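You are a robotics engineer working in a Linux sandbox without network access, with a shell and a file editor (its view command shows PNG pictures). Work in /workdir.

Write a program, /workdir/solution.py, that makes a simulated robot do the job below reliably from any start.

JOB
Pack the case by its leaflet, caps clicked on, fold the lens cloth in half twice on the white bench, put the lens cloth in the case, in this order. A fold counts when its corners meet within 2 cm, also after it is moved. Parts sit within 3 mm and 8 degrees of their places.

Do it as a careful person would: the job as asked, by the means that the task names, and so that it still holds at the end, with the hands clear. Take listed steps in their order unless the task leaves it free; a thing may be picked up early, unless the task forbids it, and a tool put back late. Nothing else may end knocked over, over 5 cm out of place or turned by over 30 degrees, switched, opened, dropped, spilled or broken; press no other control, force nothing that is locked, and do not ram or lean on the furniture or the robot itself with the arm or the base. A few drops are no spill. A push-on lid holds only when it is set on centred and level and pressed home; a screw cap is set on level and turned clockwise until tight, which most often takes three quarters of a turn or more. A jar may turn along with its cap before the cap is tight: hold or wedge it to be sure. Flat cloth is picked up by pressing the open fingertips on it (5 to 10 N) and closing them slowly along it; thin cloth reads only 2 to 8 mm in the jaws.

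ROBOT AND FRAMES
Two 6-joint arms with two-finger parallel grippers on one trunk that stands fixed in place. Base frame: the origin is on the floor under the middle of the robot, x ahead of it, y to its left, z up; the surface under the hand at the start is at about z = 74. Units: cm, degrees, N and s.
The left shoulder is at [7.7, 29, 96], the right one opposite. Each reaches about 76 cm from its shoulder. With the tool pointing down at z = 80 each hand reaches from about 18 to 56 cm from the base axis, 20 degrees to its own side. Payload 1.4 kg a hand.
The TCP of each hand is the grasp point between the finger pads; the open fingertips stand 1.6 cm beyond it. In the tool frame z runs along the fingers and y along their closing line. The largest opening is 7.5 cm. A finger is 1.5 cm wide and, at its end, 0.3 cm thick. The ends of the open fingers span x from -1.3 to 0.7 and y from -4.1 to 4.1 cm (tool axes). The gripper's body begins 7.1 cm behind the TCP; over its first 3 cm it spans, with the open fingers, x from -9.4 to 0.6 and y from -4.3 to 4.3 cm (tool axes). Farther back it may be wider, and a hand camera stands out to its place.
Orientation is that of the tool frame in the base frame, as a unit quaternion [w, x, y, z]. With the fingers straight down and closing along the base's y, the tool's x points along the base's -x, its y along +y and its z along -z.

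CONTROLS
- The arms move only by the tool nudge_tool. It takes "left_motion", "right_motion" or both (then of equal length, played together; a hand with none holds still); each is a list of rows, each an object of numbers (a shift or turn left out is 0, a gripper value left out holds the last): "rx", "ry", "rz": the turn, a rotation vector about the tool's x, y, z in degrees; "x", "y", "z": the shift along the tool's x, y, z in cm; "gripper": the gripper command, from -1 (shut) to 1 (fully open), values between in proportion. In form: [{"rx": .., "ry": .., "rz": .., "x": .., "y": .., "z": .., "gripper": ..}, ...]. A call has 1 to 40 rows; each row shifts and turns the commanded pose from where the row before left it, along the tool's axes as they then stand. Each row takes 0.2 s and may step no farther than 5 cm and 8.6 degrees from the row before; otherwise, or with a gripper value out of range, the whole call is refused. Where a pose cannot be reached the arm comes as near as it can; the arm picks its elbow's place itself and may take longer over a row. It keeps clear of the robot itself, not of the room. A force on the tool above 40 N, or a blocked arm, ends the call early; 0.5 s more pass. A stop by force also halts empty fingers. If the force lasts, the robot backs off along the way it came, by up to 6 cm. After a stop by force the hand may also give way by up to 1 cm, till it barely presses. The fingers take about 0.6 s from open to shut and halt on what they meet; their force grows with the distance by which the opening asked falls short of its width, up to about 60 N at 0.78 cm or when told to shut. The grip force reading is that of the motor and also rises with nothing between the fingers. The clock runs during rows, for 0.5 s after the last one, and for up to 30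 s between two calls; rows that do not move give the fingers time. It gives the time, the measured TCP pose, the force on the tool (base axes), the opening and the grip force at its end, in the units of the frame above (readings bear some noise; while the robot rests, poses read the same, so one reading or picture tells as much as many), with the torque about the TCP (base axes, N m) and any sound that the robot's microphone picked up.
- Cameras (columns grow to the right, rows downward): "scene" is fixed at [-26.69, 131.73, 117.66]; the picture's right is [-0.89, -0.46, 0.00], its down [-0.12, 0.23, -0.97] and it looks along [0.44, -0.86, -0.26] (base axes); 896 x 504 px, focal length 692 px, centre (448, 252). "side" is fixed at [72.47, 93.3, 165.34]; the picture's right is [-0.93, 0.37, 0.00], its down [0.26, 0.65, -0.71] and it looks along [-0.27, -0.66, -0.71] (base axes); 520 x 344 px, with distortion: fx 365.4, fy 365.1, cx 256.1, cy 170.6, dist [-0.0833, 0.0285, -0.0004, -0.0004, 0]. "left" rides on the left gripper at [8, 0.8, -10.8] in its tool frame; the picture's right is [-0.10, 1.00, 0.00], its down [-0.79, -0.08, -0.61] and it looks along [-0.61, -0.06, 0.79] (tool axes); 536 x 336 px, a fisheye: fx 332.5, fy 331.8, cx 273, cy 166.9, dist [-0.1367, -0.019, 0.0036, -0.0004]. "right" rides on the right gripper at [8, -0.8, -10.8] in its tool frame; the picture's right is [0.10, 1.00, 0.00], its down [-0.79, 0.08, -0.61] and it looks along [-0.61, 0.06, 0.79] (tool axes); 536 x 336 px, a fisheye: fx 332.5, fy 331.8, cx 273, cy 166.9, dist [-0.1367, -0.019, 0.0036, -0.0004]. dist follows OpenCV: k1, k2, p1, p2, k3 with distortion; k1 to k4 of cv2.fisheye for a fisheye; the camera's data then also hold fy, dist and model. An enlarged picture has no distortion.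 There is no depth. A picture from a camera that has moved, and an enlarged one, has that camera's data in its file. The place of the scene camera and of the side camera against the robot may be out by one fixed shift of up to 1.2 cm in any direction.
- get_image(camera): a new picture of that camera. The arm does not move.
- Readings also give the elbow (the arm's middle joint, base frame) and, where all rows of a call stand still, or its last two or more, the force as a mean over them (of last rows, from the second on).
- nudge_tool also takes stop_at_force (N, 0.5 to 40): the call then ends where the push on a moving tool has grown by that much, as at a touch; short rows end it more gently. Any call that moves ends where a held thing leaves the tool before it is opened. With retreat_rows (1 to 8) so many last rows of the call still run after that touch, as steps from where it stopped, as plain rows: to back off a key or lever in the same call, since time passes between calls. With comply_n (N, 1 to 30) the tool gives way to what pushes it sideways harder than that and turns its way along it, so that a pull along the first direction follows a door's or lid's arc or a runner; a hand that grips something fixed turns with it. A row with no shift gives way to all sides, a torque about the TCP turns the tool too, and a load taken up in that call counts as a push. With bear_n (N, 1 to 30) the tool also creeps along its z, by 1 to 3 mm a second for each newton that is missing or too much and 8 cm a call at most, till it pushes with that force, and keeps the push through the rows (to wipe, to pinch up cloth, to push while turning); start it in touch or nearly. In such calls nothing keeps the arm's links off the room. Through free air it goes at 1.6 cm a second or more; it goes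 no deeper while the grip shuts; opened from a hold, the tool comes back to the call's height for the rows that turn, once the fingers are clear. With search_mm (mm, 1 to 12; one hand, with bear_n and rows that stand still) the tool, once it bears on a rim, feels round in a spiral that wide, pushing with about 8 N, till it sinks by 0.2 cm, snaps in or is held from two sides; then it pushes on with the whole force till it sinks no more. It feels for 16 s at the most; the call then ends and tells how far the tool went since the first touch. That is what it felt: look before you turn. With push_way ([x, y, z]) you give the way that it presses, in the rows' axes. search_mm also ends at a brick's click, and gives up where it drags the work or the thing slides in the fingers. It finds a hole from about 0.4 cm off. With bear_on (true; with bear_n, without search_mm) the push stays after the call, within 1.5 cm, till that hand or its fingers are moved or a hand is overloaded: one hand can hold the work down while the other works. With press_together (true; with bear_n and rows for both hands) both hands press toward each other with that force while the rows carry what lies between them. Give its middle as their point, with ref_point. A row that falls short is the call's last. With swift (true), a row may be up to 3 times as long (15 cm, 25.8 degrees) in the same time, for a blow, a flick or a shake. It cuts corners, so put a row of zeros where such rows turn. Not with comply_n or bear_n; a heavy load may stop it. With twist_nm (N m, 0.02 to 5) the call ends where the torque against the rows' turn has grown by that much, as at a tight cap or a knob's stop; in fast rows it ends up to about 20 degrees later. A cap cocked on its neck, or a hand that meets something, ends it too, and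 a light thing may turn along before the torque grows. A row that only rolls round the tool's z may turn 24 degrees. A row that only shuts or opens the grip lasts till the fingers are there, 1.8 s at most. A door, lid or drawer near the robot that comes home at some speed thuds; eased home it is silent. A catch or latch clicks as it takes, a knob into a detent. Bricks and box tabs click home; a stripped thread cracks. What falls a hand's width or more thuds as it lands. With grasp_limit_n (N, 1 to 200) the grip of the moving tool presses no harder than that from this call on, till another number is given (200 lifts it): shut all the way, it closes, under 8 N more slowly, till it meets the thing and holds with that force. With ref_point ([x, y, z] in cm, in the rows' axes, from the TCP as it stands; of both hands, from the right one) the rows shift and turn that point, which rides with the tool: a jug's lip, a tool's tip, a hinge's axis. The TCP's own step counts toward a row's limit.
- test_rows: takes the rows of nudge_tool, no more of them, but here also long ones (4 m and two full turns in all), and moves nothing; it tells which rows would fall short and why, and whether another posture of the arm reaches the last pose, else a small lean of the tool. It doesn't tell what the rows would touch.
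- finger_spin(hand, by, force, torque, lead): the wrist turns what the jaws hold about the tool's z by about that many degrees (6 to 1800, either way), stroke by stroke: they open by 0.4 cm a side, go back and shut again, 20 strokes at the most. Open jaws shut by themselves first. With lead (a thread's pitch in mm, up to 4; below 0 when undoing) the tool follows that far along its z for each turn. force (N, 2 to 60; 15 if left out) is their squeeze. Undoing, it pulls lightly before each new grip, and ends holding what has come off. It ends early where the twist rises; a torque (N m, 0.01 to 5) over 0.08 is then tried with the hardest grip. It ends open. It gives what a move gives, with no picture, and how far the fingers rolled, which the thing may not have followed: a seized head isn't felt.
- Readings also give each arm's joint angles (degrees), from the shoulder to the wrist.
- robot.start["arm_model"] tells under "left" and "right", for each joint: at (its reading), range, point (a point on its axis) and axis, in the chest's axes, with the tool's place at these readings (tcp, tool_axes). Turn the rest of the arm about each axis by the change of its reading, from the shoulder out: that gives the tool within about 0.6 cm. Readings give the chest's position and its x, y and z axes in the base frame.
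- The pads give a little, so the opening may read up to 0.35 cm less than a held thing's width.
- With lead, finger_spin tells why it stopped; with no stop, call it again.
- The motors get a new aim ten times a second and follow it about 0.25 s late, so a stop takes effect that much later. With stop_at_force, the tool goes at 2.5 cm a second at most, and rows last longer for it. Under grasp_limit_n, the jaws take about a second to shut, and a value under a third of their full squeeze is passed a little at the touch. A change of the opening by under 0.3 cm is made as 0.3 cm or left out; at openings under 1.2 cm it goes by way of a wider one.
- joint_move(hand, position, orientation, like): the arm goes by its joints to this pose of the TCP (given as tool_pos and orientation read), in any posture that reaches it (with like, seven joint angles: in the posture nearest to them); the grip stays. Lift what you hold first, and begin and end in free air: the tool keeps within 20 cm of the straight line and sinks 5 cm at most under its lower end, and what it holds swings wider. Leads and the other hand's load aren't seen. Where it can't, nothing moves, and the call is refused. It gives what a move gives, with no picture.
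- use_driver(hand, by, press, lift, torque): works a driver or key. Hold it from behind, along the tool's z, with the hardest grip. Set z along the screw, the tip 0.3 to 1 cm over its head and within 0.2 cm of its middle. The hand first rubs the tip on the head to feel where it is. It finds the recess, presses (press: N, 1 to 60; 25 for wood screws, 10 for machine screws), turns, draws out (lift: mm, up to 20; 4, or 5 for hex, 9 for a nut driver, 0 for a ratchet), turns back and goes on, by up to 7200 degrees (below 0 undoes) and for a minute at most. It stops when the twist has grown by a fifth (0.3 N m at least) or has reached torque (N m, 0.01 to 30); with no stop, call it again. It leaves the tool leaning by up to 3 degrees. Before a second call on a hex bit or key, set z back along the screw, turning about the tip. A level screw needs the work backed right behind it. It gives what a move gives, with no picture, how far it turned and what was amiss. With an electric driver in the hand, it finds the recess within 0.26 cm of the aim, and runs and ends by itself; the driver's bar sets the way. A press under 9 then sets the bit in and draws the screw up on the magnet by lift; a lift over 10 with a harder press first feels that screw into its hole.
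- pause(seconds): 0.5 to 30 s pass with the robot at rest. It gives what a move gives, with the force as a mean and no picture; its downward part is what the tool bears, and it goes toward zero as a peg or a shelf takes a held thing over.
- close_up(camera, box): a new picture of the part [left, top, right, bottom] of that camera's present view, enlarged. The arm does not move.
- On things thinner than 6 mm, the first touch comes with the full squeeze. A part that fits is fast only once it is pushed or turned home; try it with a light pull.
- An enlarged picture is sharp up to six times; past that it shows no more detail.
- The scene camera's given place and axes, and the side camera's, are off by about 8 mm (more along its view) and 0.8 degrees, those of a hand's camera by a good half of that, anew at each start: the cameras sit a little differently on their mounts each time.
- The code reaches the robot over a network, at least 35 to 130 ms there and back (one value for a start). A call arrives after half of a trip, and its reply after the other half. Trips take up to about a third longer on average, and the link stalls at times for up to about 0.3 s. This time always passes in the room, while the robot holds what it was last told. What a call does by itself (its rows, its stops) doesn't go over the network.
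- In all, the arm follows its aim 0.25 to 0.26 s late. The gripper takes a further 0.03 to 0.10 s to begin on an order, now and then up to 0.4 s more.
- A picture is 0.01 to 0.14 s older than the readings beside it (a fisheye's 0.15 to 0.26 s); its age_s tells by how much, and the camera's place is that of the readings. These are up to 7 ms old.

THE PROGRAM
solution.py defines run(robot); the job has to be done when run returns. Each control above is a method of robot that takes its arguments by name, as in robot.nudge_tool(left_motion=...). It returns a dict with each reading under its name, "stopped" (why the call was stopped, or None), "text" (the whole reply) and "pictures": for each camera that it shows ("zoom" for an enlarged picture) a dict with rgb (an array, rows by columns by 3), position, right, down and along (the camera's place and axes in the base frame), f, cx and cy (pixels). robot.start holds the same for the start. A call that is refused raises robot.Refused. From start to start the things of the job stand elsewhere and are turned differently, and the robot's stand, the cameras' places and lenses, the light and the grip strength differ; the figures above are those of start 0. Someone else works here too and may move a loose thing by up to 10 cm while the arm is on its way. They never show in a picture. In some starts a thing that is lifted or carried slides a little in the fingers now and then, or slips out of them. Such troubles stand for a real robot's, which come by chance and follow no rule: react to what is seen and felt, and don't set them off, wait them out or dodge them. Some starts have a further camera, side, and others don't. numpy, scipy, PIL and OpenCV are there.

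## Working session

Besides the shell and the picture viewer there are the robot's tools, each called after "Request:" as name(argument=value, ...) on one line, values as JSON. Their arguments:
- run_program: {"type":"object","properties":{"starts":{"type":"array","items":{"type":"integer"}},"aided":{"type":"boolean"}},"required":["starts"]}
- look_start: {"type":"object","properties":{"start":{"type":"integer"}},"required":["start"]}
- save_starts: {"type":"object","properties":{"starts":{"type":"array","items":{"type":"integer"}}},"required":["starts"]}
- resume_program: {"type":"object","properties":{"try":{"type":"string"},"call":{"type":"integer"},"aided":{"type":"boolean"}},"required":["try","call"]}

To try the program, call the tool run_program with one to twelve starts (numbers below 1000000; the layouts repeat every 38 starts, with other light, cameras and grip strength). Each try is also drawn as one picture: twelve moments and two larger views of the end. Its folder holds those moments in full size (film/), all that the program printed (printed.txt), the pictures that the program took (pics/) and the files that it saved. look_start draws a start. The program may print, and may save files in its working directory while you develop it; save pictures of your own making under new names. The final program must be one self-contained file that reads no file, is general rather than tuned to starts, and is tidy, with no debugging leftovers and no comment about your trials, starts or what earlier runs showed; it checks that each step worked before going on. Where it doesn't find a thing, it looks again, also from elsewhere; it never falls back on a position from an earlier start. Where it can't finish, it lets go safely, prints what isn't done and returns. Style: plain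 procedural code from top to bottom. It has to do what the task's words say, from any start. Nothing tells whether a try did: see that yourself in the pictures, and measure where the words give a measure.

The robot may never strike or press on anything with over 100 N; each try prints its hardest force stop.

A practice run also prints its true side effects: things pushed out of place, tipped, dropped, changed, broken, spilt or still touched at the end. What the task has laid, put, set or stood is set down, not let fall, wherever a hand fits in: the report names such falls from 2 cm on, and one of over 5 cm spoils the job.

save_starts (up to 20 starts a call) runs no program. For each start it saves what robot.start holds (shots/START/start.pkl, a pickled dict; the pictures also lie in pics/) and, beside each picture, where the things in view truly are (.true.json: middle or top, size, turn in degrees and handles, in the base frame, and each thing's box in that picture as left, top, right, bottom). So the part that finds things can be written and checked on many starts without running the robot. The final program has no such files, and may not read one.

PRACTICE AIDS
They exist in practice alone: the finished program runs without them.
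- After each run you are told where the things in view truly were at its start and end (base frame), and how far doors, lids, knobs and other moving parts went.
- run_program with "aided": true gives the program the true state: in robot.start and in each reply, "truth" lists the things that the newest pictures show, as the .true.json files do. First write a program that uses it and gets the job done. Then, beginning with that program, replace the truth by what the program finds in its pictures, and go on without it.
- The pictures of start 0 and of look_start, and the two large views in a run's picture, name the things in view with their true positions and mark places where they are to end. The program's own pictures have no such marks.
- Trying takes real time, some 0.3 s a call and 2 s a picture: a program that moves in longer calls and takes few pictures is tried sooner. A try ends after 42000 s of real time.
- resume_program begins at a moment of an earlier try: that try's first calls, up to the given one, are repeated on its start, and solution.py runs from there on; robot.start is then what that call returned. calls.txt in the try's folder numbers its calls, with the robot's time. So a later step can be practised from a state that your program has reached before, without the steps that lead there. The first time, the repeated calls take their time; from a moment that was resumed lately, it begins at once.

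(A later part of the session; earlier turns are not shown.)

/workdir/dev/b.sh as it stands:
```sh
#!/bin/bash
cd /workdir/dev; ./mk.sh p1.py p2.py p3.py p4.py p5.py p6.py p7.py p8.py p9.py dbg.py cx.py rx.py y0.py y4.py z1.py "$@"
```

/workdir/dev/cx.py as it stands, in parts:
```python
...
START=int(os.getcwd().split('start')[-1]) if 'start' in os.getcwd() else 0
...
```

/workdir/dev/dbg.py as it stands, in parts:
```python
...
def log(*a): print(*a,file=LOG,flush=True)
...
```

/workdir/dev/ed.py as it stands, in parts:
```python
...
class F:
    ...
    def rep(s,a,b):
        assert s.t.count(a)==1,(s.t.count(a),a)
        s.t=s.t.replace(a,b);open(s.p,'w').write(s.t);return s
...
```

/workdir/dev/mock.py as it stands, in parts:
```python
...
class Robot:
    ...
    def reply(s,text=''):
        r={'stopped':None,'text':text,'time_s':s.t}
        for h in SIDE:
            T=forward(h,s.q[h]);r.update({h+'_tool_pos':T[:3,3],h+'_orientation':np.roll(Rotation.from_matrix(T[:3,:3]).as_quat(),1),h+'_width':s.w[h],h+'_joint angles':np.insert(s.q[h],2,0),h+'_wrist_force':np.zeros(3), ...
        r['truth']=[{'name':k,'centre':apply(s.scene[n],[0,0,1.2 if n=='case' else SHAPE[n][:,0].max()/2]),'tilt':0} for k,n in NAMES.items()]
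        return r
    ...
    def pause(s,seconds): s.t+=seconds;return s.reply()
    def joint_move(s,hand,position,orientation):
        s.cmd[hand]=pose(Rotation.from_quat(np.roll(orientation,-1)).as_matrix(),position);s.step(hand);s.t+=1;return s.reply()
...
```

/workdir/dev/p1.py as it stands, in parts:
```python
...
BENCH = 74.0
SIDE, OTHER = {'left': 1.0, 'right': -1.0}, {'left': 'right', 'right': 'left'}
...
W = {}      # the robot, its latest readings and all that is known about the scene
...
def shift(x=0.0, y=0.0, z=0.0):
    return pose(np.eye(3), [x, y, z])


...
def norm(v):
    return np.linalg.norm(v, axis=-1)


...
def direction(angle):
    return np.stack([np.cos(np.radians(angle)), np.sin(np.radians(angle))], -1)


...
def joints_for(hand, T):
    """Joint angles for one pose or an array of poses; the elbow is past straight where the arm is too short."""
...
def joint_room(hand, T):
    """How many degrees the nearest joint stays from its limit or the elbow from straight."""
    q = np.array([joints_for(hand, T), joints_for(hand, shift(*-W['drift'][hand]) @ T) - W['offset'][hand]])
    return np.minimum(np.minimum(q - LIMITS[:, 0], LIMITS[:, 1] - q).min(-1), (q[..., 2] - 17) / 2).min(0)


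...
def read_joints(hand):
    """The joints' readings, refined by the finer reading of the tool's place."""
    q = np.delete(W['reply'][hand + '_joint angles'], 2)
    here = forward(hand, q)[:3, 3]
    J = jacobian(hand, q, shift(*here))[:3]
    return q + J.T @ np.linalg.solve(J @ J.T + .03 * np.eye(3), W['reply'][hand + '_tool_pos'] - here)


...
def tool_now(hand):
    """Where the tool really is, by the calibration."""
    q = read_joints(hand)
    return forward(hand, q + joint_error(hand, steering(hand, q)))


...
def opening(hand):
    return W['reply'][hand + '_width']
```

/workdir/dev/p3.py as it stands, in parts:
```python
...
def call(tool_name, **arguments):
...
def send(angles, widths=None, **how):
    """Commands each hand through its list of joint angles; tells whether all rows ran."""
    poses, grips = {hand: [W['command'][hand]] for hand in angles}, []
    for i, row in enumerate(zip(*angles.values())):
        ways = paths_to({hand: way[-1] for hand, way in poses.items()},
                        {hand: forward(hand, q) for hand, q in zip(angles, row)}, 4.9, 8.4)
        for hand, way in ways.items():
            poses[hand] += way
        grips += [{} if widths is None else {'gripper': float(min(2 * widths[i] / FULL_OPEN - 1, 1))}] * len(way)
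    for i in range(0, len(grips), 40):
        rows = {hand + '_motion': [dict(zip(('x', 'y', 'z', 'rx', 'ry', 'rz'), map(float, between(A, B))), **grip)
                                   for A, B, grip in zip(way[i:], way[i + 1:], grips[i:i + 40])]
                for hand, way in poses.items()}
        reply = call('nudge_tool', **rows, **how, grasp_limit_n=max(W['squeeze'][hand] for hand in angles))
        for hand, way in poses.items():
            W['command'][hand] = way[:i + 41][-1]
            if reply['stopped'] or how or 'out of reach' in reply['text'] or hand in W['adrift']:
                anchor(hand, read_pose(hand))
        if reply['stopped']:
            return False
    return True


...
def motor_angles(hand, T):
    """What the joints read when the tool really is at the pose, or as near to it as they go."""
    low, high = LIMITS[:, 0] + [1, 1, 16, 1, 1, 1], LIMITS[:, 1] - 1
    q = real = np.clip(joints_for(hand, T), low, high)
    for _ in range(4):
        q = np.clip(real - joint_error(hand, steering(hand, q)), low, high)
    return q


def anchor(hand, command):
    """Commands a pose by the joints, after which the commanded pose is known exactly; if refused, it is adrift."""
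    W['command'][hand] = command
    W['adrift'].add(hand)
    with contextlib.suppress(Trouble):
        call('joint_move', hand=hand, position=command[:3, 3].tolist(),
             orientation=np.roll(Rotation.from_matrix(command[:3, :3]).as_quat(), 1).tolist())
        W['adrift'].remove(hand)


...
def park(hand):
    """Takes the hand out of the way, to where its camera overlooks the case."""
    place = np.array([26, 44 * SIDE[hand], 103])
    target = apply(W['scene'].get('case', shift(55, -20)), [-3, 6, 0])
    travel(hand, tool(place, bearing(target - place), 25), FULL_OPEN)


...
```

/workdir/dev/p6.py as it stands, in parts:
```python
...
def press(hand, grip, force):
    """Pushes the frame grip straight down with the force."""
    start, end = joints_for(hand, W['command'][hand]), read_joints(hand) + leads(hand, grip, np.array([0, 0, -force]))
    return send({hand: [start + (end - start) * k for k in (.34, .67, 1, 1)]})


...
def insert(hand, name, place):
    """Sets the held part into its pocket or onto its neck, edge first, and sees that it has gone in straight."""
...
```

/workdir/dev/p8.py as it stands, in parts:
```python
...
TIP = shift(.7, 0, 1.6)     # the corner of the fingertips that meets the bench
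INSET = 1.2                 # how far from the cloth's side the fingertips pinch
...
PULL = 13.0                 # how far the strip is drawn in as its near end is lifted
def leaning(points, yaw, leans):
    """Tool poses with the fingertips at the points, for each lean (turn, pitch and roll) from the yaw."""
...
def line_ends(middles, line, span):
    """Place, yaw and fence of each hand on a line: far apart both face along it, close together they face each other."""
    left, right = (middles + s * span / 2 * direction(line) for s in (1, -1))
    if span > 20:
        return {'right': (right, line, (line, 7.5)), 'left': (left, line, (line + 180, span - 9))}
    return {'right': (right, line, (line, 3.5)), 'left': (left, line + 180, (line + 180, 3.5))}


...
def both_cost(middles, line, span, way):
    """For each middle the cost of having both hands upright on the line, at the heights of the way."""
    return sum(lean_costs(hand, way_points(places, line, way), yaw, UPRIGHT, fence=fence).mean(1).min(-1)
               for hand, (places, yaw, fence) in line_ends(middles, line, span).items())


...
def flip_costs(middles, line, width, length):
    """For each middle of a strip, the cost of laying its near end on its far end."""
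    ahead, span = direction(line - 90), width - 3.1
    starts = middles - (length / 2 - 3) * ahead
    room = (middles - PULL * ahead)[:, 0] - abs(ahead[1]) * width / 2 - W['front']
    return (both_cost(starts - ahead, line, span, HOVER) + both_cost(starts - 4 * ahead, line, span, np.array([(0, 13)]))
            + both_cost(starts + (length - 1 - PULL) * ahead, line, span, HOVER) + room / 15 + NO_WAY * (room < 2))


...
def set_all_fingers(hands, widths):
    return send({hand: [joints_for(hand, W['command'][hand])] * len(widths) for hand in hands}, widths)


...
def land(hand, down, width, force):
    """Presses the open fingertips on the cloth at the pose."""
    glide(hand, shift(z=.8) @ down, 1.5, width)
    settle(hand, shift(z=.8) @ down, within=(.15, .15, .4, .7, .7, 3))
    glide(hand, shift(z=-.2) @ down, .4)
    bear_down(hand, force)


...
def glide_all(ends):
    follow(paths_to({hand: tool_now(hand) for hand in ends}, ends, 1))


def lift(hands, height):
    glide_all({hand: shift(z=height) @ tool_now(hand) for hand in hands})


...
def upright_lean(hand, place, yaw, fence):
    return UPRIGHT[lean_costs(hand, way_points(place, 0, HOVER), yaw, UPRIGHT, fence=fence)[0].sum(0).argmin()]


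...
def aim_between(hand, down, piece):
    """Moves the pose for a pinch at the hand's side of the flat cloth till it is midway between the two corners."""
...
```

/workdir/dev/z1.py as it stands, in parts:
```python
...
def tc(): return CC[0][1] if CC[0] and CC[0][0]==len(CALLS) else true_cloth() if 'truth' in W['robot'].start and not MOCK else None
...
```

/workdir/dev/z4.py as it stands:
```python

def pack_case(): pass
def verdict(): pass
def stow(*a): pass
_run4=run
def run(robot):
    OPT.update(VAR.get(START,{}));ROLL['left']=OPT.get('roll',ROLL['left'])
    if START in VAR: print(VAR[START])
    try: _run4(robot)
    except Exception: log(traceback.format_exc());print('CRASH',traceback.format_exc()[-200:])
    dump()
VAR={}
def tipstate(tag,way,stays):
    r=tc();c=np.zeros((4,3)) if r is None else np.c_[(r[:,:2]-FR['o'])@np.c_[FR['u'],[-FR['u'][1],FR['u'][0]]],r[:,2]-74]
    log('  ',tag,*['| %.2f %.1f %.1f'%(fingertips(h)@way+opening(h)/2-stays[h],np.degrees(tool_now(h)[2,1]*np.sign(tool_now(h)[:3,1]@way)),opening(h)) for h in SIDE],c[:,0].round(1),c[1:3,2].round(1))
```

```bash
cd /workdir/dev; python3 - <<'E'
from ed import *
F('p3.py').rep("LIMITS[:, 0] + [1, 1, 16, 1, 1, 1]","LIMITS[:, 0] + [1, 1, 25, 1, 1, 1]")
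F('p3.py').rep("""            if reply['stopped'] or how or""","""            if read_joints(hand)[2] < 16:       # an elbow that is past straight doesn't come back by itself
                anchor(hand, W['command'][hand])
            elif reply['stopped'] or how or""")
F('p3.py').rep("""        call('joint_move', hand=hand, position=command[:3, 3].tolist(),
""","""        call('joint_move', hand=hand, position=command[:3, 3].tolist(), like=np.insert(joints_for(hand, command), 2, 0).tolist(),
""")
F('p1.py').rep("(q[..., 2] - 17) / 2","(q[..., 2] - 22) / 2")
F('p8.py').rep("both_cost(starts + (length - 1 - PULL) * ahead, line","both_cost(starts + (length - 1 - PULL) * ahead + 2 * direction(line), line")
E
cat > x60.py <<'E'

def closing(kind,width,force):
    hands=list(SIDE);W['squeeze'].update(dict.fromkeys(hands,200));ws=list(np.arange(width,1.25,-.35))
    if kind=='A': return set_all_fingers(hands,ws+[0,0])
    if kind=='D': return set_all_fingers(hands,ws+[1.05,.7,.36,.02])
    ok=set_all_fingers(hands,ws)
    if kind in 'BE': W['squeeze'].update(dict.fromkeys(hands,6))
    if kind in 'CE':
        for h in hands: press(h,TIP,1.5)
    return set_all_fingers(hands,[0,0]) and ok
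def fold_first(piece):
    middle,line,width,length=piece;downs={};park('left');rng=np.random.default_rng(START);ax=direction(line+np.array([-90,0]))
    for hand,(place,yaw,fence) in line_ends(middle,line,width-2*INSET).items():
        downs[hand]=aim_between(hand,leaning(np.r_[place,BENCH],yaw,upright_lean(hand,place,yaw,fence))[0],piece)
    def cs(): r=tc();return np.zeros((4,2)) if r is None else r[:,:2]
    c0=cs();I={'left':[0,3],'right':[1,2]}
    for k in range(2 if MOCK else 15):
        kind='ABCDE'[(k+START)%5];c=cs();at={}
        for h in SIDE:
            at[h]=shift(*(c-c0)[I[h]].mean(0)+[rng.uniform(-2.5,1),-SIDE[h]*rng.uniform(0,.8)]@ax)@downs[h];land(h,at[h],4.2,8)
        a=cs();ok=closing(kind,4.2,8);b=cs();w1=[opening(h) for h in SIDE];g=[W['reply'][h+'_gripper_force'] for h in SIDE]
        for h in SIDE: press(h,TIP,0)
        w2=[opening(h) for h in SIDE];low={h:tool_now(h) for h in SIDE};lift(SIDE,1)
        W['squeeze'].update(dict.fromkeys(SIDE,200));set_all_fingers(SIDE,[0,0]);e=cs();w3=[opening(h) for h in SIDE]
        for i,h in enumerate(SIDE): log('P',kind,h,int(ok),'%.1f'%norm(a[I[h][0]]-a[I[h][1]]),*((b-a)[I[h]]@ax[0]).round(1),*((e-a)[I[h]]@ax[0]).round(1),w1[i],w2[i],w3[i],g[i])
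        glide_all(low)
        for h in SIDE: press(h,TIP,6)
        set_all_fingers(SIDE,np.arange(1.3,6.3,.7))
        for h in SIDE: press(h,TIP,0)
        lift(SIDE,2.5)
    raise KeyError
E
./b.sh z4.py x60.py; timeout 550 python3 mock.py 23 | tail -3; tail -22 /tmp/mock/log.txt | grep "^P"
```

```text
TypeError: Robot.joint_move() got an unexpected keyword argument 'like'

MOCK 23 done 0 calls 0 s sim 0 s real
```

```bash
cd /workdir/dev; grep -n "def joint_move" mock.py; sed -i 's/def joint_move(s,hand,position,orientation)/def joint_move(s,hand,position,orientation,like=None)/; s/def joint_move(self,hand,position,orientation)/def joint_move(self,hand,position,orientation,like=None)/' mock.py; timeout 550 python3 mock.py 23 | tail -5; tail -32 /tmp/mock/log.txt | grep "^P"
```

```text
56:    def joint_move(s,hand,position,orientation):
  File "/workdir/solution.py", line 2385, in fold_first
    raise KeyError
KeyError

MOCK 23 done 59 calls 124 s sim 32 s real
P A left 1 0.0 0.0 0.0 0.0 0.0 0.2 0.2 0.0 0
P A right 1 0.0 0.0 0.0 0.0 0.0 0.2 0.2 0.0 0
P B left 1 0.0 0.0 0.0 0.0 0.0 0.2 0.2 0.0 0
P B right 1 0.0 0.0 0.0 0.0 0.0 0.2 0.2 0.0 0
```

Request:
run_program(starts=[1163,1182,1189,1201,1220,1227,1087,1125,1037,1144], aided=true)

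```text
start 1163: the program ran to its end; ended at 646 s after 392 calls; force stops 1, the hardest at 40 N; side effects: none; picture: runs/093_start1163/film.png
truly, at the start (base frame, cm): polish tin middle [35.1, -39.2, 75.6], turned 99.0 degrees; eye loupe middle [44.4, -17.0, 75.8], turned 0.0 degrees; lens brush middle [43.0, -9.6, 77.8], turned -24.0 degrees; dust blower middle [37.4, -20.7, 78.6], turned -95.0 degrees; swab tube middle [32.8, -27.6, 77.5], turned -59.0 degrees; lens cleaner middle [43.8, -31.3, 78.1], turned 73.0 degrees; cleaner cap middle [41.1, 3.3, 75.3], turned -56.0 degrees; swab cap middle [33.9, 7.1, 74.7], turned -25.0 degrees; polish cap middle [33.4, -12.1, 74.6], turned 20.0 degrees; lens cloth middle [51.1, 27.5, 74.0], its own corners [[40.8, 45.5, 74.1], [33.4, 18.4, 74.1], [60.6, 10.4, 74.1], [68.1, 37.5, 74.1]], 100% lying open; white bench top [64.0, 3.5, 74.0], turned -90.0 degrees; case top [58.0, -20.9, 74.5], turned -90.0 degrees; blue case middle [58.0, -14.5, 75.2], turned -90.0 degrees
truly, at the end (base frame, cm): polish tin middle [35.1, -39.2, 75.6], turned 99.0 degrees; eye loupe middle [44.4, -17.0, 75.8], turned 0.0 degrees; lens brush middle [43.0, -9.6, 77.8], turned -24.0 degrees; dust blower middle [37.4, -20.7, 78.6], turned -95.0 degrees; swab tube middle [32.8, -27.6, 77.5], turned -59.0 degrees; lens cleaner middle [43.8, -31.3, 78.1], turned 73.0 degrees; cleaner cap middle [41.1, 3.3, 75.3], turned -56.0 degrees; swab cap middle [33.9, 7.1, 74.7], turned -25.0 degrees; polish cap middle [33.4, -12.1, 74.6], turned 20.0 degrees; lens cloth middle [47.9, 29.6, 74.4], its own corners [[40.1, 45.2, 74.1], [35.8, 17.7, 74.1], [57.7, 14.7, 74.1], [59.4, 42.7, 74.1]], 78% lying open; white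 bench top [64.0, 3.5, 74.0], turned -90.0 degrees; case top [58.0, -20.9, 74.5], turned -90.0 degrees; blue case middle [58.0, -14.5, 75.2], turned -90.0 degrees; lamp hood middle [52.5, 83.0, 76.8], turned -90.0 degrees; lamp hood middle [62.5, 83.0, 76.8], turned -90.0 degrees
CRASH y", line 2159, in run
    packet = fold_cloth()
  File "solution.py", line 2130, in fold_cloth
    piece = fold_first(piece)
  File "solution.py", line 2385, in fold_first
    raise KeyError
KeyError

start 1182: the program ran to its end; ended at 683 s after 395 calls; force stops 0; side effects: ck cloth is still touched; picture: runs/093_start1182/film.png
truly, at the start (base frame, cm): polish tin middle [31.2, -34.3, 75.6], turned -82.0 degrees; eye loupe middle [37.9, -22.4, 75.8], turned -93.0 degrees; lens brush middle [37.7, -28.2, 77.8], turned 51.0 degrees; dust blower middle [34.0, -43.2, 78.6], turned 106.0 degrees; swab tube middle [38.0, -8.8, 77.5], turned -84.0 degrees; lens cleaner middle [29.7, -26.4, 78.1], turned -116.0 degrees; cleaner cap middle [36.3, -3.0, 75.3], turned 171.0 degrees; swab cap middle [28.4, -4.0, 74.7], turned -64.0 degrees; polish cap middle [29.4, -19.3, 74.6], turned -78.0 degrees; lens cloth middle [47.6, 25.7, 74.0], its own corners [[33.2, 40.5, 74.1], [32.8, 12.4, 74.1], [61.1, 11.4, 74.1], [61.6, 39.5, 74.1]], 100% lying open; white bench top [59.0, -1.5, 74.0], turned -90.0 degrees; case top [53.0, -25.9, 74.5], turned -90.0 degrees; blue case middle [53.0, -19.5, 75.2], turned -90.0 degrees
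truly, at the end (base frame, cm): polish tin middle [31.2, -34.3, 75.6], turned -82.0 degrees; eye loupe middle [37.9, -22.4, 75.8], turned -93.0 degrees; lens brush middle [37.7, -28.2, 77.8], turned 51.0 degrees; dust blower middle [34.0, -43.2, 78.6], turned 106.0 degrees; swab tube middle [38.0, -8.8, 77.5], turned -84.0 degrees; lens cleaner middle [29.7, -26.4, 78.1], turned -116.0 degrees; cleaner cap middle [36.3, -3.0, 75.3], turned 171.0 degrees; swab cap middle [28.4, -4.0, 74.7], turned -64.0 degrees; polish cap middle [29.4, -19.3, 74.6], turned -78.0 degrees; lens cloth middle [43.9, 25.7, 75.1], its own corners [[33.7, 38.6, 74.1], [43.0, 12.3, 74.1], [50.4, 12.5, 74.1], [48.9, 40.1, 74.1]], 46% lying open; white bench top [59.0, -1.5, 74.0], turned -90.0 degrees; case top [53.0, -25.9, 74.5], turned -90.0 degrees; blue case middle [53.0, -19.5, 75.2], turned -90.0 degrees; leaflet middle [78.7, -11.6, 87.3], turned -82.0 degrees; lamp hood middle [47.5, 78.0, 76.8], turned -90.0 degrees; lamp hood middle [57.5, 78.0, 76.8], turned -90.0 degrees
CRASH y", line 2159, in run
    packet = fold_cloth()
  File "solution.py", line 2130, in fold_cloth
    piece = fold_first(piece)
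  File "solution.py", line 2385, in fold_first
    raise KeyError
KeyError

start 1189: the program ran to its end; ended at 614 s after 379 calls; force stops 0; side effects: none; picture: runs/093_start1189/film.png
truly, at the start (base frame, cm): polish tin middle [38.0, -22.0, 75.6], turned -149.0 degrees; eye loupe middle [39.4, -46.9, 75.8], turned -65.0 degrees; lens brush middle [28.4, -19.5, 77.8], turned 173.0 degrees; dust blower middle [30.0, -39.6, 78.6], turned -156.0 degrees; swab tube middle [38.0, -32.6, 77.5], turned -173.0 degrees; lens cleaner middle [34.2, -14.1, 78.1], turned 105.0 degrees; cleaner cap middle [33.0, -5.1, 75.3], turned 153.0 degrees; swab cap middle [38.8, -6.2, 74.7], turned -56.0 degrees; polish cap middle [29.2, -28.3, 74.6], turned 79.0 degrees; lens cloth middle [51.2, 20.3, 74.0], its own corners [[39.4, 37.3, 74.1], [34.4, 9.7, 74.1], [62.2, 4.1, 74.1], [67.3, 31.7, 74.1]], 100% lying open; white bench top [59.0, -6.5, 74.0], turned -90.0 degrees; case top [53.0, -30.9, 74.5], turned -90.0 degrees; blue case middle [53.0, -24.5, 75.2], turned -90.0 degrees
truly, at the end (base frame, cm): polish tin middle [38.0, -22.0, 75.6], turned -149.0 degrees; eye loupe middle [39.4, -46.9, 75.8], turned -65.0 degrees; lens brush middle [28.4, -19.5, 77.8], turned 173.0 degrees; dust blower middle [30.0, -39.6, 78.6], turned -156.0 degrees; swab tube middle [38.0, -32.6, 77.5], turned -173.0 degrees; lens cleaner middle [34.2, -14.1, 78.1], turned 105.0 degrees; cleaner cap middle [33.0, -5.1, 75.3], turned 153.0 degrees; polish cap middle [29.2, -28.3, 74.6], turned 79.0 degrees; lens cloth middle [47.3, 24.5, 74.4], its own corners [[35.0, 37.1, 74.1], [38.1, 9.8, 74.1], [59.3, 12.1, 74.1], [55.2, 39.6, 74.1]], 77% lying open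; white bench top [59.0, -6.5, 74.0], turned -90.0 degrees; case top [53.0, -30.9, 74.5], turned -90.0 degrees; blue case middle [53.0, -24.5, 75.2], turned -90.0 degrees; lamp hood middle [47.5, 73.0, 76.8], turned -90.0 degrees; lamp hood middle [57.5, 73.0, 76.8], turned -90.0 degrees; spot lens middle [37.5, 76.5, 74.5], turned -90.0 degrees
CRASH y", line 2159, in run
    packet = fold_cloth()
  File "solution.py", line 2130, in fold_cloth
    piece = fold_first(piece)
  File "solution.py", line 2385, in fold_first
    raise KeyError
KeyError

start 1201: the program ran to its end; ended at 654 s after 368 calls; force stops 0; side effects: none; picture: runs/093_start1201/film.png
truly, at the start (base frame, cm): polish tin middle [35.1, -39.2, 75.6], turned 99.0 degrees; eye loupe middle [44.4, -17.0, 75.8], turned 0.0 degrees; lens brush middle [43.0, -9.6, 77.8], turned -24.0 degrees; dust blower middle [37.4, -20.7, 78.6], turned -95.0 degrees; swab tube middle [32.8, -27.6, 77.5], turned -59.0 degrees; lens cleaner middle [43.8, -31.3, 78.1], turned 73.0 degrees; cleaner cap middle [41.1, 3.3, 75.3], turned -56.0 degrees; swab cap middle [33.9, 7.1, 74.7], turned -25.0 degrees; polish cap middle [33.4, -12.1, 74.6], turned 20.0 degrees; lens cloth middle [51.1, 27.5, 74.0], its own corners [[40.8, 45.5, 74.1], [33.4, 18.4, 74.1], [60.6, 10.4, 74.1], [68.1, 37.5, 74.1]], 100% lying open; white bench top [64.0, 3.5, 74.0], turned -90.0 degrees; case top [58.0, -20.9, 74.5], turned -90.0 degrees; blue case middle [58.0, -14.5, 75.2], turned -90.0 degrees
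truly, at the end (base frame, cm): polish tin middle [35.1, -39.2, 75.6], turned 99.0 degrees; eye loupe middle [44.4, -17.0, 75.8], turned 0.0 degrees; lens brush middle [43.0, -9.6, 77.8], turned -24.0 degrees; dust blower middle [37.4, -20.7, 78.6], turned -95.0 degrees; swab tube middle [32.8, -27.6, 77.5], turned -59.0 degrees; lens cleaner middle [43.8, -31.3, 78.1], turned 73.0 degrees; cleaner cap middle [41.1, 3.3, 75.3], turned -56.0 degrees; swab cap middle [33.9, 7.1, 74.7], turned -25.0 degrees; polish cap middle [33.4, -12.1, 74.6], turned 20.0 degrees; lens cloth middle [42.5, 29.9, 74.3], its own corners [[32.7, 45.9, 74.1], [30.3, 18.1, 74.1], [51.5, 14.2, 74.1], [56.3, 41.8, 74.1]], 86% lying open; white bench top [64.0, 3.5, 74.0], turned -90.0 degrees; case top [58.0, -20.9, 74.5], turned -90.0 degrees; blue case middle [58.0, -14.5, 75.2], turned -90.0 degrees; lamp hood middle [52.5, 83.0, 76.8], turned -90.0 degrees; spot lens middle [42.5, 86.5, 74.5], turned -90.0 degrees; lamp hood middle [62.5, 83.0, 76.8], turned -90.0 degrees
CRASH y", line 2159, in run
    packet = fold_cloth()
  File "solution.py", line 2130, in fold_cloth
    piece = fold_first(piece)
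  File "solution.py", line 2385, in fold_first
    raise KeyError
KeyError

start 1220: the program ran to its end; ended at 684 s after 397 calls; force stops 0; side effects: ck cloth is still touched; picture: runs/093_start1220/film.png
truly, at the start (base frame, cm): polish tin middle [31.2, -34.3, 75.6], turned -82.0 degrees; eye loupe middle [37.9, -22.4, 75.8], turned -93.0 degrees; lens brush middle [37.7, -28.2, 77.8], turned 51.0 degrees; dust blower middle [34.0, -43.2, 78.6], turned 106.0 degrees; swab tube middle [38.0, -8.8, 77.5], turned -84.0 degrees; lens cleaner middle [29.7, -26.4, 78.1], turned -116.0 degrees; cleaner cap middle [36.3, -3.0, 75.3], turned 171.0 degrees; swab cap middle [28.4, -4.0, 74.7], turned -64.0 degrees; polish cap middle [29.4, -19.3, 74.6], turned -78.0 degrees; lens cloth middle [47.6, 25.7, 74.0], its own corners [[33.2, 40.5, 74.1], [32.8, 12.4, 74.1], [61.1, 11.4, 74.1], [61.6, 39.5, 74.1]], 100% lying open; white bench top [59.0, -1.5, 74.0], turned -90.0 degrees; case top [53.0, -25.9, 74.5], turned -90.0 degrees; blue case middle [53.0, -19.5, 75.2], turned -90.0 degrees
truly, at the end (base frame, cm): polish tin middle [31.2, -34.3, 75.6], turned -82.0 degrees; eye loupe middle [37.9, -22.4, 75.8], turned -93.0 degrees; lens brush middle [37.7, -28.2, 77.8], turned 51.0 degrees; dust blower middle [34.0, -43.2, 78.6], turned 106.0 degrees; swab tube middle [38.0, -8.8, 77.5], turned -84.0 degrees; lens cleaner middle [29.7, -26.4, 78.1], turned -116.0 degrees; cleaner cap middle [36.3, -3.0, 75.3], turned 171.0 degrees; swab cap middle [28.4, -4.0, 74.7], turned -64.0 degrees; polish cap middle [29.4, -19.3, 74.6], turned -78.0 degrees; lens cloth middle [46.7, 28.8, 75.0], its own corners [[43.1, 44.9, 74.9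], [39.4, 18.0, 74.1], [48.0, 12.7, 74.8], [54.4, 39.5, 74.1]], 44% lying open; white bench top [59.0, -1.5, 74.0], turned -90.0 degrees; case top [53.0, -25.9, 74.5], turned -90.0 degrees; blue case middle [53.0, -19.5, 75.2], turned -90.0 degrees; lamp hood middle [47.5, 78.0, 76.8], turned -90.0 degrees; lamp hood middle [57.5, 78.0, 76.8], turned -90.0 degrees; spot lens middle [37.5, 81.5, 74.5], turned -90.0 degrees
CRASH y", line 2159, in run
    packet = fold_cloth()
  File "solution.py", line 2130, in fold_cloth
    piece = fold_first(piece)
  File "solution.py", line 2385, in fold_first
    raise KeyError
KeyError

start 1227: the program ran to its end; ended at 657 s after 378 calls; force stops 0; side effects: ck cloth is still touched; picture: runs/093_start1227/film.png
truly, at the start (base frame, cm): polish tin middle [38.0, -22.0, 75.6], turned -149.0 degrees; eye loupe middle [39.4, -46.9, 75.8], turned -65.0 degrees; lens brush middle [28.4, -19.5, 77.8], turned 173.0 degrees; dust blower middle [30.0, -39.6, 78.6], turned -156.0 degrees; swab tube middle [38.0, -32.6, 77.5], turned -173.0 degrees; lens cleaner middle [34.2, -14.1, 78.1], turned 105.0 degrees; cleaner cap middle [33.0, -5.1, 75.3], turned 153.0 degrees; swab cap middle [38.8, -6.2, 74.7], turned -56.0 degrees; polish cap middle [29.2, -28.3, 74.6], turned 79.0 degrees; lens cloth middle [51.2, 20.3, 74.0], its own corners [[39.4, 37.3, 74.1], [34.4, 9.7, 74.1], [62.2, 4.1, 74.1], [67.3, 31.7, 74.1]], 100% lying open; white bench top [59.0, -6.5, 74.0], turned -90.0 degrees; case top [53.0, -30.9, 74.5], turned -90.0 degrees; blue case middle [53.0, -24.5, 75.2], turned -90.0 degrees
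truly, at the end (base frame, cm): polish tin middle [38.0, -22.0, 75.6], turned -149.0 degrees; eye loupe middle [39.4, -46.9, 75.8], turned -65.0 degrees; lens brush middle [28.4, -19.5, 77.8], turned 173.0 degrees; dust blower middle [30.0, -39.6, 78.6], turned -156.0 degrees; swab tube middle [38.0, -32.6, 77.5], turned -173.0 degrees; lens cleaner middle [34.2, -14.1, 78.1], turned 105.0 degrees; cleaner cap middle [33.0, -5.1, 75.3], turned 153.0 degrees; swab cap middle [38.8, -6.2, 74.7], turned -56.0 degrees; polish cap middle [29.2, -28.3, 74.6], turned 79.0 degrees; lens cloth middle [48.1, 22.3, 74.5], its own corners [[44.8, 39.7, 74.1], [33.5, 14.2, 74.1], [53.0, 5.3, 74.1], [60.6, 32.2, 74.1]], 73% lying open; white bench top [59.0, -6.5, 74.0], turned -90.0 degrees; case top [53.0, -30.9, 74.5], turned -90.0 degrees; blue case middle [53.0, -24.5, 75.2], turned -90.0 degrees; lamp hood middle [47.5, 73.0, 76.8], turned -90.0 degrees; lamp hood middle [57.5, 73.0, 76.8], turned -90.0 degrees
CRASH y", line 2159, in run
    packet = fold_cloth()
  File "solution.py", line 2130, in fold_cloth
    piece = fold_first(piece)
  File "solution.py", line 2385, in fold_first
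    raise KeyError
KeyError

start 1087: the program ran to its end; ended at 640 s after 397 calls; force stops 0; side effects: none; picture: runs/093_start1087/film.png
truly, at the start (base frame, cm): polish tin middle [35.1, -39.2, 75.6], turned 99.0 degrees; eye loupe middle [44.4, -17.0, 75.8], turned 0.0 degrees; lens brush middle [43.0, -9.6, 77.8], turned -24.0 degrees; dust blower middle [37.4, -20.7, 78.6], turned -95.0 degrees; swab tube middle [32.8, -27.6, 77.5], turned -59.0 degrees; lens cleaner middle [43.8, -31.3, 78.1], turned 73.0 degrees; cleaner cap middle [41.1, 3.3, 75.3], turned -56.0 degrees; swab cap middle [33.9, 7.1, 74.7], turned -25.0 degrees; polish cap middle [33.4, -12.1, 74.6], turned 20.0 degrees; lens cloth middle [51.1, 27.5, 74.0], its own corners [[40.8, 45.5, 74.1], [33.4, 18.4, 74.1], [60.6, 10.4, 74.1], [68.1, 37.5, 74.1]], 100% lying open; white bench top [64.0, 3.5, 74.0], turned -90.0 degrees; case top [58.0, -20.9, 74.5], turned -90.0 degrees
truly, at the end (base frame, cm): polish tin middle [35.1, -39.2, 75.6], turned 99.0 degrees; eye loupe middle [44.4, -17.0, 75.8], turned 0.0 degrees; lens brush middle [43.0, -9.6, 77.8], turned -24.0 degrees; dust blower middle [37.4, -20.7, 78.6], turned -95.0 degrees; swab tube middle [32.8, -27.6, 77.5], turned -59.0 degrees; lens cleaner middle [43.8, -31.3, 78.1], turned 73.0 degrees; cleaner cap middle [41.1, 3.3, 75.3], turned -56.0 degrees; swab cap middle [33.9, 7.1, 74.7], turned -25.0 degrees; polish cap middle [33.4, -12.1, 74.6], turned 20.0 degrees; lens cloth middle [44.5, 30.7, 74.3], its own corners [[33.1, 45.8, 74.1], [34.0, 17.6, 74.1], [55.2, 15.7, 74.1], [56.8, 43.6, 74.1]], 83% lying open; white bench top [64.0, 3.5, 74.0], turned -90.0 degrees; case top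 [58.0, -20.9, 74.5], turned -90.0 degrees; blue case middle [58.0, -14.5, 75.2], turned -90.0 degrees; lamp hood middle [52.5, 83.0, 76.8], turned -90.0 degrees; spot lens middle [42.5, 86.5, 74.5], turned -90.0 degrees; lamp hood middle [62.5, 83.0, 76.8], turned -90.0 degrees
CRASH y", line 2159, in run
    packet = fold_cloth()
  File "solution.py", line 2130, in fold_cloth
    piece = fold_first(piece)
  File "solution.py", line 2385, in fold_first
    raise KeyError
KeyError

start 1125: the program ran to its end; ended at 675 s after 383 calls; force stops 0; side effects: none; picture: runs/093_start1125/film.png
truly, at the start (base frame, cm): polish tin middle [35.1, -39.2, 75.6], turned 99.0 degrees; eye loupe middle [44.4, -17.0, 75.8], turned 0.0 degrees; lens brush middle [43.0, -9.6, 77.8], turned -24.0 degrees; dust blower middle [37.4, -20.7, 78.6], turned -95.0 degrees; swab tube middle [32.8, -27.6, 77.5], turned -59.0 degrees; lens cleaner middle [43.8, -31.3, 78.1], turned 73.0 degrees; cleaner cap middle [41.1, 3.3, 75.3], turned -56.0 degrees; swab cap middle [33.9, 7.1, 74.7], turned -25.0 degrees; polish cap middle [33.4, -12.1, 74.6], turned 20.0 degrees; lens cloth middle [51.1, 27.5, 74.0], its own corners [[40.8, 45.5, 74.1], [33.4, 18.4, 74.1], [60.6, 10.4, 74.1], [68.1, 37.5, 74.1]], 100% lying open; white bench top [64.0, 3.5, 74.0], turned -90.0 degrees; case top [58.0, -20.9, 74.5], turned -90.0 degrees; blue case middle [58.0, -14.5, 75.2], turned -90.0 degrees
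truly, at the end (base frame, cm): polish tin middle [35.1, -39.2, 75.6], turned 99.0 degrees; eye loupe middle [44.4, -17.0, 75.8], turned 0.0 degrees; lens brush middle [43.0, -9.6, 77.8], turned -24.0 degrees; dust blower middle [37.4, -20.7, 78.6], turned -95.0 degrees; swab tube middle [32.8, -27.6, 77.5], turned -59.0 degrees; lens cleaner middle [43.8, -31.3, 78.1], turned 73.0 degrees; cleaner cap middle [41.1, 3.3, 75.3], turned -56.0 degrees; swab cap middle [33.9, 7.1, 74.7], turned -25.0 degrees; polish cap middle [33.4, -12.1, 74.6], turned 20.0 degrees; lens cloth middle [47.6, 27.9, 74.4], its own corners [[45.2, 46.5, 74.1], [31.8, 21.8, 74.1], [48.7, 10.3, 74.1], [64.3, 33.3, 74.1]], 80% lying open; white bench top [64.0, 3.5, 74.0], turned -90.0 degrees; case top [58.0, -20.9, 74.5], turned -90.0 degrees; blue case middle [58.0, -14.5, 75.2], turned -90.0 degrees; lamp hood middle [52.5, 83.0, 76.8], turned -90.0 degrees
CRASH y", line 2159, in run
    packet = fold_cloth()
  File "solution.py", line 2130, in fold_cloth
    piece = fold_first(piece)
  File "solution.py", line 2385, in fold_first
    raise KeyError
KeyError

start 1037: the program ran to its end; ended at 689 s after 377 calls; force stops 0; side effects: none; picture: runs/093_start1037/film.png
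truly, at the start (base frame, cm): polish tin middle [38.0, -22.0, 75.6], turned -149.0 degrees; eye loupe middle [39.4, -46.9, 75.8], turned -65.0 degrees; lens brush middle [28.4, -19.5, 77.8], turned 173.0 degrees; dust blower middle [30.0, -39.6, 78.6], turned -156.0 degrees; swab tube middle [38.0, -32.6, 77.5], turned -173.0 degrees; lens cleaner middle [34.2, -14.1, 78.1], turned 105.0 degrees; cleaner cap middle [33.0, -5.1, 75.3], turned 153.0 degrees; swab cap middle [38.8, -6.2, 74.7], turned -56.0 degrees; polish cap middle [29.2, -28.3, 74.6], turned 79.0 degrees; lens cloth middle [51.2, 20.3, 74.0], its own corners [[39.4, 37.3, 74.1], [34.4, 9.7, 74.1], [62.2, 4.1, 74.1], [67.3, 31.7, 74.1]], 100% lying open; white bench top [59.0, -6.5, 74.0], turned -90.0 degrees; case top [53.0, -30.9, 74.5], turned -90.0 degrees; blue case middle [53.0, -24.5, 75.2], turned -90.0 degrees
truly, at the end (base frame, cm): polish tin middle [38.0, -22.0, 75.6], turned -149.0 degrees; eye loupe middle [39.4, -46.9, 75.8], turned -65.0 degrees; lens brush middle [28.4, -19.5, 77.8], turned 173.0 degrees; dust blower middle [30.0, -39.6, 78.6], turned -156.0 degrees; swab tube middle [38.0, -32.6, 77.5], turned -173.0 degrees; lens cleaner middle [34.2, -14.1, 78.1], turned 105.0 degrees; cleaner cap middle [33.0, -5.1, 75.3], turned 153.0 degrees; swab cap middle [38.8, -6.2, 74.7], turned -56.0 degrees; polish cap middle [29.2, -28.3, 74.6], turned 79.0 degrees; lens cloth middle [45.8, 24.7, 74.3], its own corners [[35.9, 41.3, 74.1], [32.2, 13.7, 74.1], [54.4, 8.4, 74.1], [59.7, 35.9, 74.1]], 88% lying open; white bench top [59.0, -6.5, 74.0], turned -90.0 degrees; case top [53.0, -30.9, 74.5], turned -90.0 degrees; blue case middle [53.0, -24.5, 75.2], turned -90.0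 degrees; lamp hood middle [47.5, 73.0, 76.8], turned -90.0 degrees; lamp hood middle [57.5, 73.0, 76.8], turned -90.0 degrees; spot lens middle [37.5, 76.5, 74.5], turned -90.0 degrees
CRASH y", line 2159, in run
    packet = fold_cloth()
  File "solution.py", line 2130, in fold_cloth
    piece = fold_first(piece)
  File "solution.py", line 2385, in fold_first
    raise KeyError
KeyError

start 1144: the program ran to its end; ended at 659 s after 382 calls; force stops 0; side effects: none; picture: runs/093_start1144/film.png
truly, at the start (base frame, cm): polish tin middle [31.2, -34.3, 75.6], turned -82.0 degrees; eye loupe middle [37.9, -22.4, 75.8], turned -93.0 degrees; lens brush middle [37.7, -28.2, 77.8], turned 51.0 degrees; dust blower middle [34.0, -43.2, 78.6], turned 106.0 degrees; swab tube middle [38.0, -8.8, 77.5], turned -84.0 degrees; lens cleaner middle [29.7, -26.4, 78.1], turned -116.0 degrees; cleaner cap middle [36.3, -3.0, 75.3], turned 171.0 degrees; swab cap middle [28.4, -4.0, 74.7], turned -64.0 degrees; polish cap middle [29.4, -19.3, 74.6], turned -78.0 degrees; lens cloth middle [47.6, 25.7, 74.0], its own corners [[33.2, 40.5, 74.1], [32.8, 12.4, 74.1], [61.1, 11.4, 74.1], [61.6, 39.5, 74.1]], 100% lying open; white bench top [59.0, -1.5, 74.0], turned -90.0 degrees; case top [53.0, -25.9, 74.5], turned -90.0 degrees; blue case middle [53.0, -19.5, 75.2], turned -90.0 degrees
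truly, at the end (base frame, cm): polish tin middle [31.2, -34.3, 75.6], turned -82.0 degrees; eye loupe middle [37.9, -22.4, 75.8], turned -93.0 degrees; lens brush middle [37.7, -28.2, 77.8], turned 51.0 degrees; dust blower middle [34.0, -43.2, 78.6], turned 106.0 degrees; swab tube middle [38.0, -8.8, 77.5], turned -84.0 degrees; lens cleaner middle [29.7, -26.4, 78.1], turned -116.0 degrees; cleaner cap middle [36.3, -3.0, 75.3], turned 171.0 degrees; swab cap middle [28.4, -4.0, 74.7], turned -64.0 degrees; polish cap middle [29.4, -19.3, 74.6], turned -78.0 degrees; lens cloth middle [44.8, 26.1, 74.5], its own corners [[32.9, 39.5, 74.1], [39.9, 12.8, 74.1], [53.2, 11.4, 74.1], [50.0, 39.2, 74.1]], 57% lying open; white bench top [59.0, -1.5, 74.0], turned -90.0 degrees; case top [53.0, -25.9, 74.5], turned -90.0 degrees; blue case middle [53.0, -19.5, 75.2], turned -90.0 degrees; leaflet middle [78.7, -11.6, 87.3], turned -82.0 degrees; lamp hood middle [47.5, 78.0, 76.8], turned -90.0 degrees; lamp hood middle [57.5, 78.0, 76.8], turned -90.0 degrees
CRASH y", line 2159, in run
    packet = fold_cloth()
  File "solution.py", line 2130, in fold_cloth
    piece = fold_first(piece)
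  File "solution.py", line 2385, in fold_first
    raise KeyError
KeyError
```

```bash
cd /workdir; ls; ls dev | head -200; ls runs | tail -15; wc -l dev/p*.py
```

```text
__pycache__
dev
pics
runs
shots
solution.py
start0
summ.txt
v
b.sh
bak1
bay.py
c0.py
cal.pkl
cl.py
cn.py
cr.py
cx.py
dbg.py
e1.py
e2.py
e3.py
e4.py
e5.py
ed.py
f1.py
fl.py
fs.py
g1.py
g2.py
gp.py
k1.py
last.sh
lay.py
lib0.py
log.txt
mk.sh
mock.py
mont.py
off.py
old1
p1.py
p2.py
p3.py
p4.py
p5.py
p6.py
p7.py
p7_v4.py
p7_v5.py
p7_v6.py
p8.py
p8_old.py
p8_sfold.py
p8_v10.py
p8_v2.py
p8_v3.py
p8_v4.py
p8_v5.py
p8_v6.py
p8_v7.py
p8_v8.py
p8_v9.py
p9.py
queue.txt
r1.py
r2.py
rt.py
rx.py
sc.py
sh.py
sight.pkl
sight2.pkl
sq
stg.py
summ.py
sv.py
sw.py
sw2.py
t1.py
t10.py
t11.py
t12.py
t13.py
t14.py
t15.py
t16.py
t17.py
t18.py
t19.py
t2.py
t20.py
t21.py
t22.py
t23.py
t24.py
t25.py
t26.py
t27.py
t28.py
t29.py
t3.py
t30.py
t31.py
t32.py
t33.py
t34.py
t35.py
t36.py
t4.py
t40.py
t41.py
t42.py
t5.py
t50.py
t51.py
t52.py
t53.py
t6.py
t60.py
t61.py
t62.py
t63.py
t64.py
t7.py
t70.py
t71.py
t72.py
t73.py
t74.py
t75.py
t76.py
t8.py
t80.py
t81.py
t82.py
t83.py
t9.py
t90.py
t91.py
t92.py
tv.py
va2.py
var.py
vis0.py
vw.py
x1.py
x10.py
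x11.py
x12.py
x13.py
x14.py
x15.py
x16.py
x17.py
x18.py
x19.py
x2.py
x20.py
x21.py
x22.py
x23.py
x24.py
x25.py
x26.py
x27.py
x28.py
x29.py
x3.py
x30.py
x31.py
x32.py
x4.py
x40.py
x41.py
x5.py
x50.py
x51.py
x52.py
x6.py
x60.py
x7.py
x8.py
x9.py
y0.py
y1.py
y2.py
y3.py
y4.py
z1.py
z2.py
z3.py
z4.py
z5.py
zs
zv.py
092_start1220
092_start1221
092_start1227
092_start1262
092_start1300
093_start1037
093_start1087
093_start1125
093_start1144
093_start1163
093_start1182
093_start1189
093_start1201
093_start1220
093_start1227
   207 dev/p1.py
   253 dev/p2.py
   282 dev/p3.py
   313 dev/p4.py
    87 dev/p5.py
   352 dev/p6.py
   117 dev/p7.py
   114 dev/p7_v4.py
   128 dev/p7_v5.py
   114 dev/p7_v6.py
   491 dev/p8.py
   180 dev/p8_old.py
   366 dev/p8_sfold.py
   505 dev/p8_v10.py
   313 dev/p8_v2.py
   318 dev/p8_v3.py
   352 dev/p8_v4.py
   407 dev/p8_v5.py
   441 dev/p8_v6.py
   438 dev/p8_v7.py
   465 dev/p8_v8.py
   512 dev/p8_v9.py
    66 dev/p9.py
  6821 total
```

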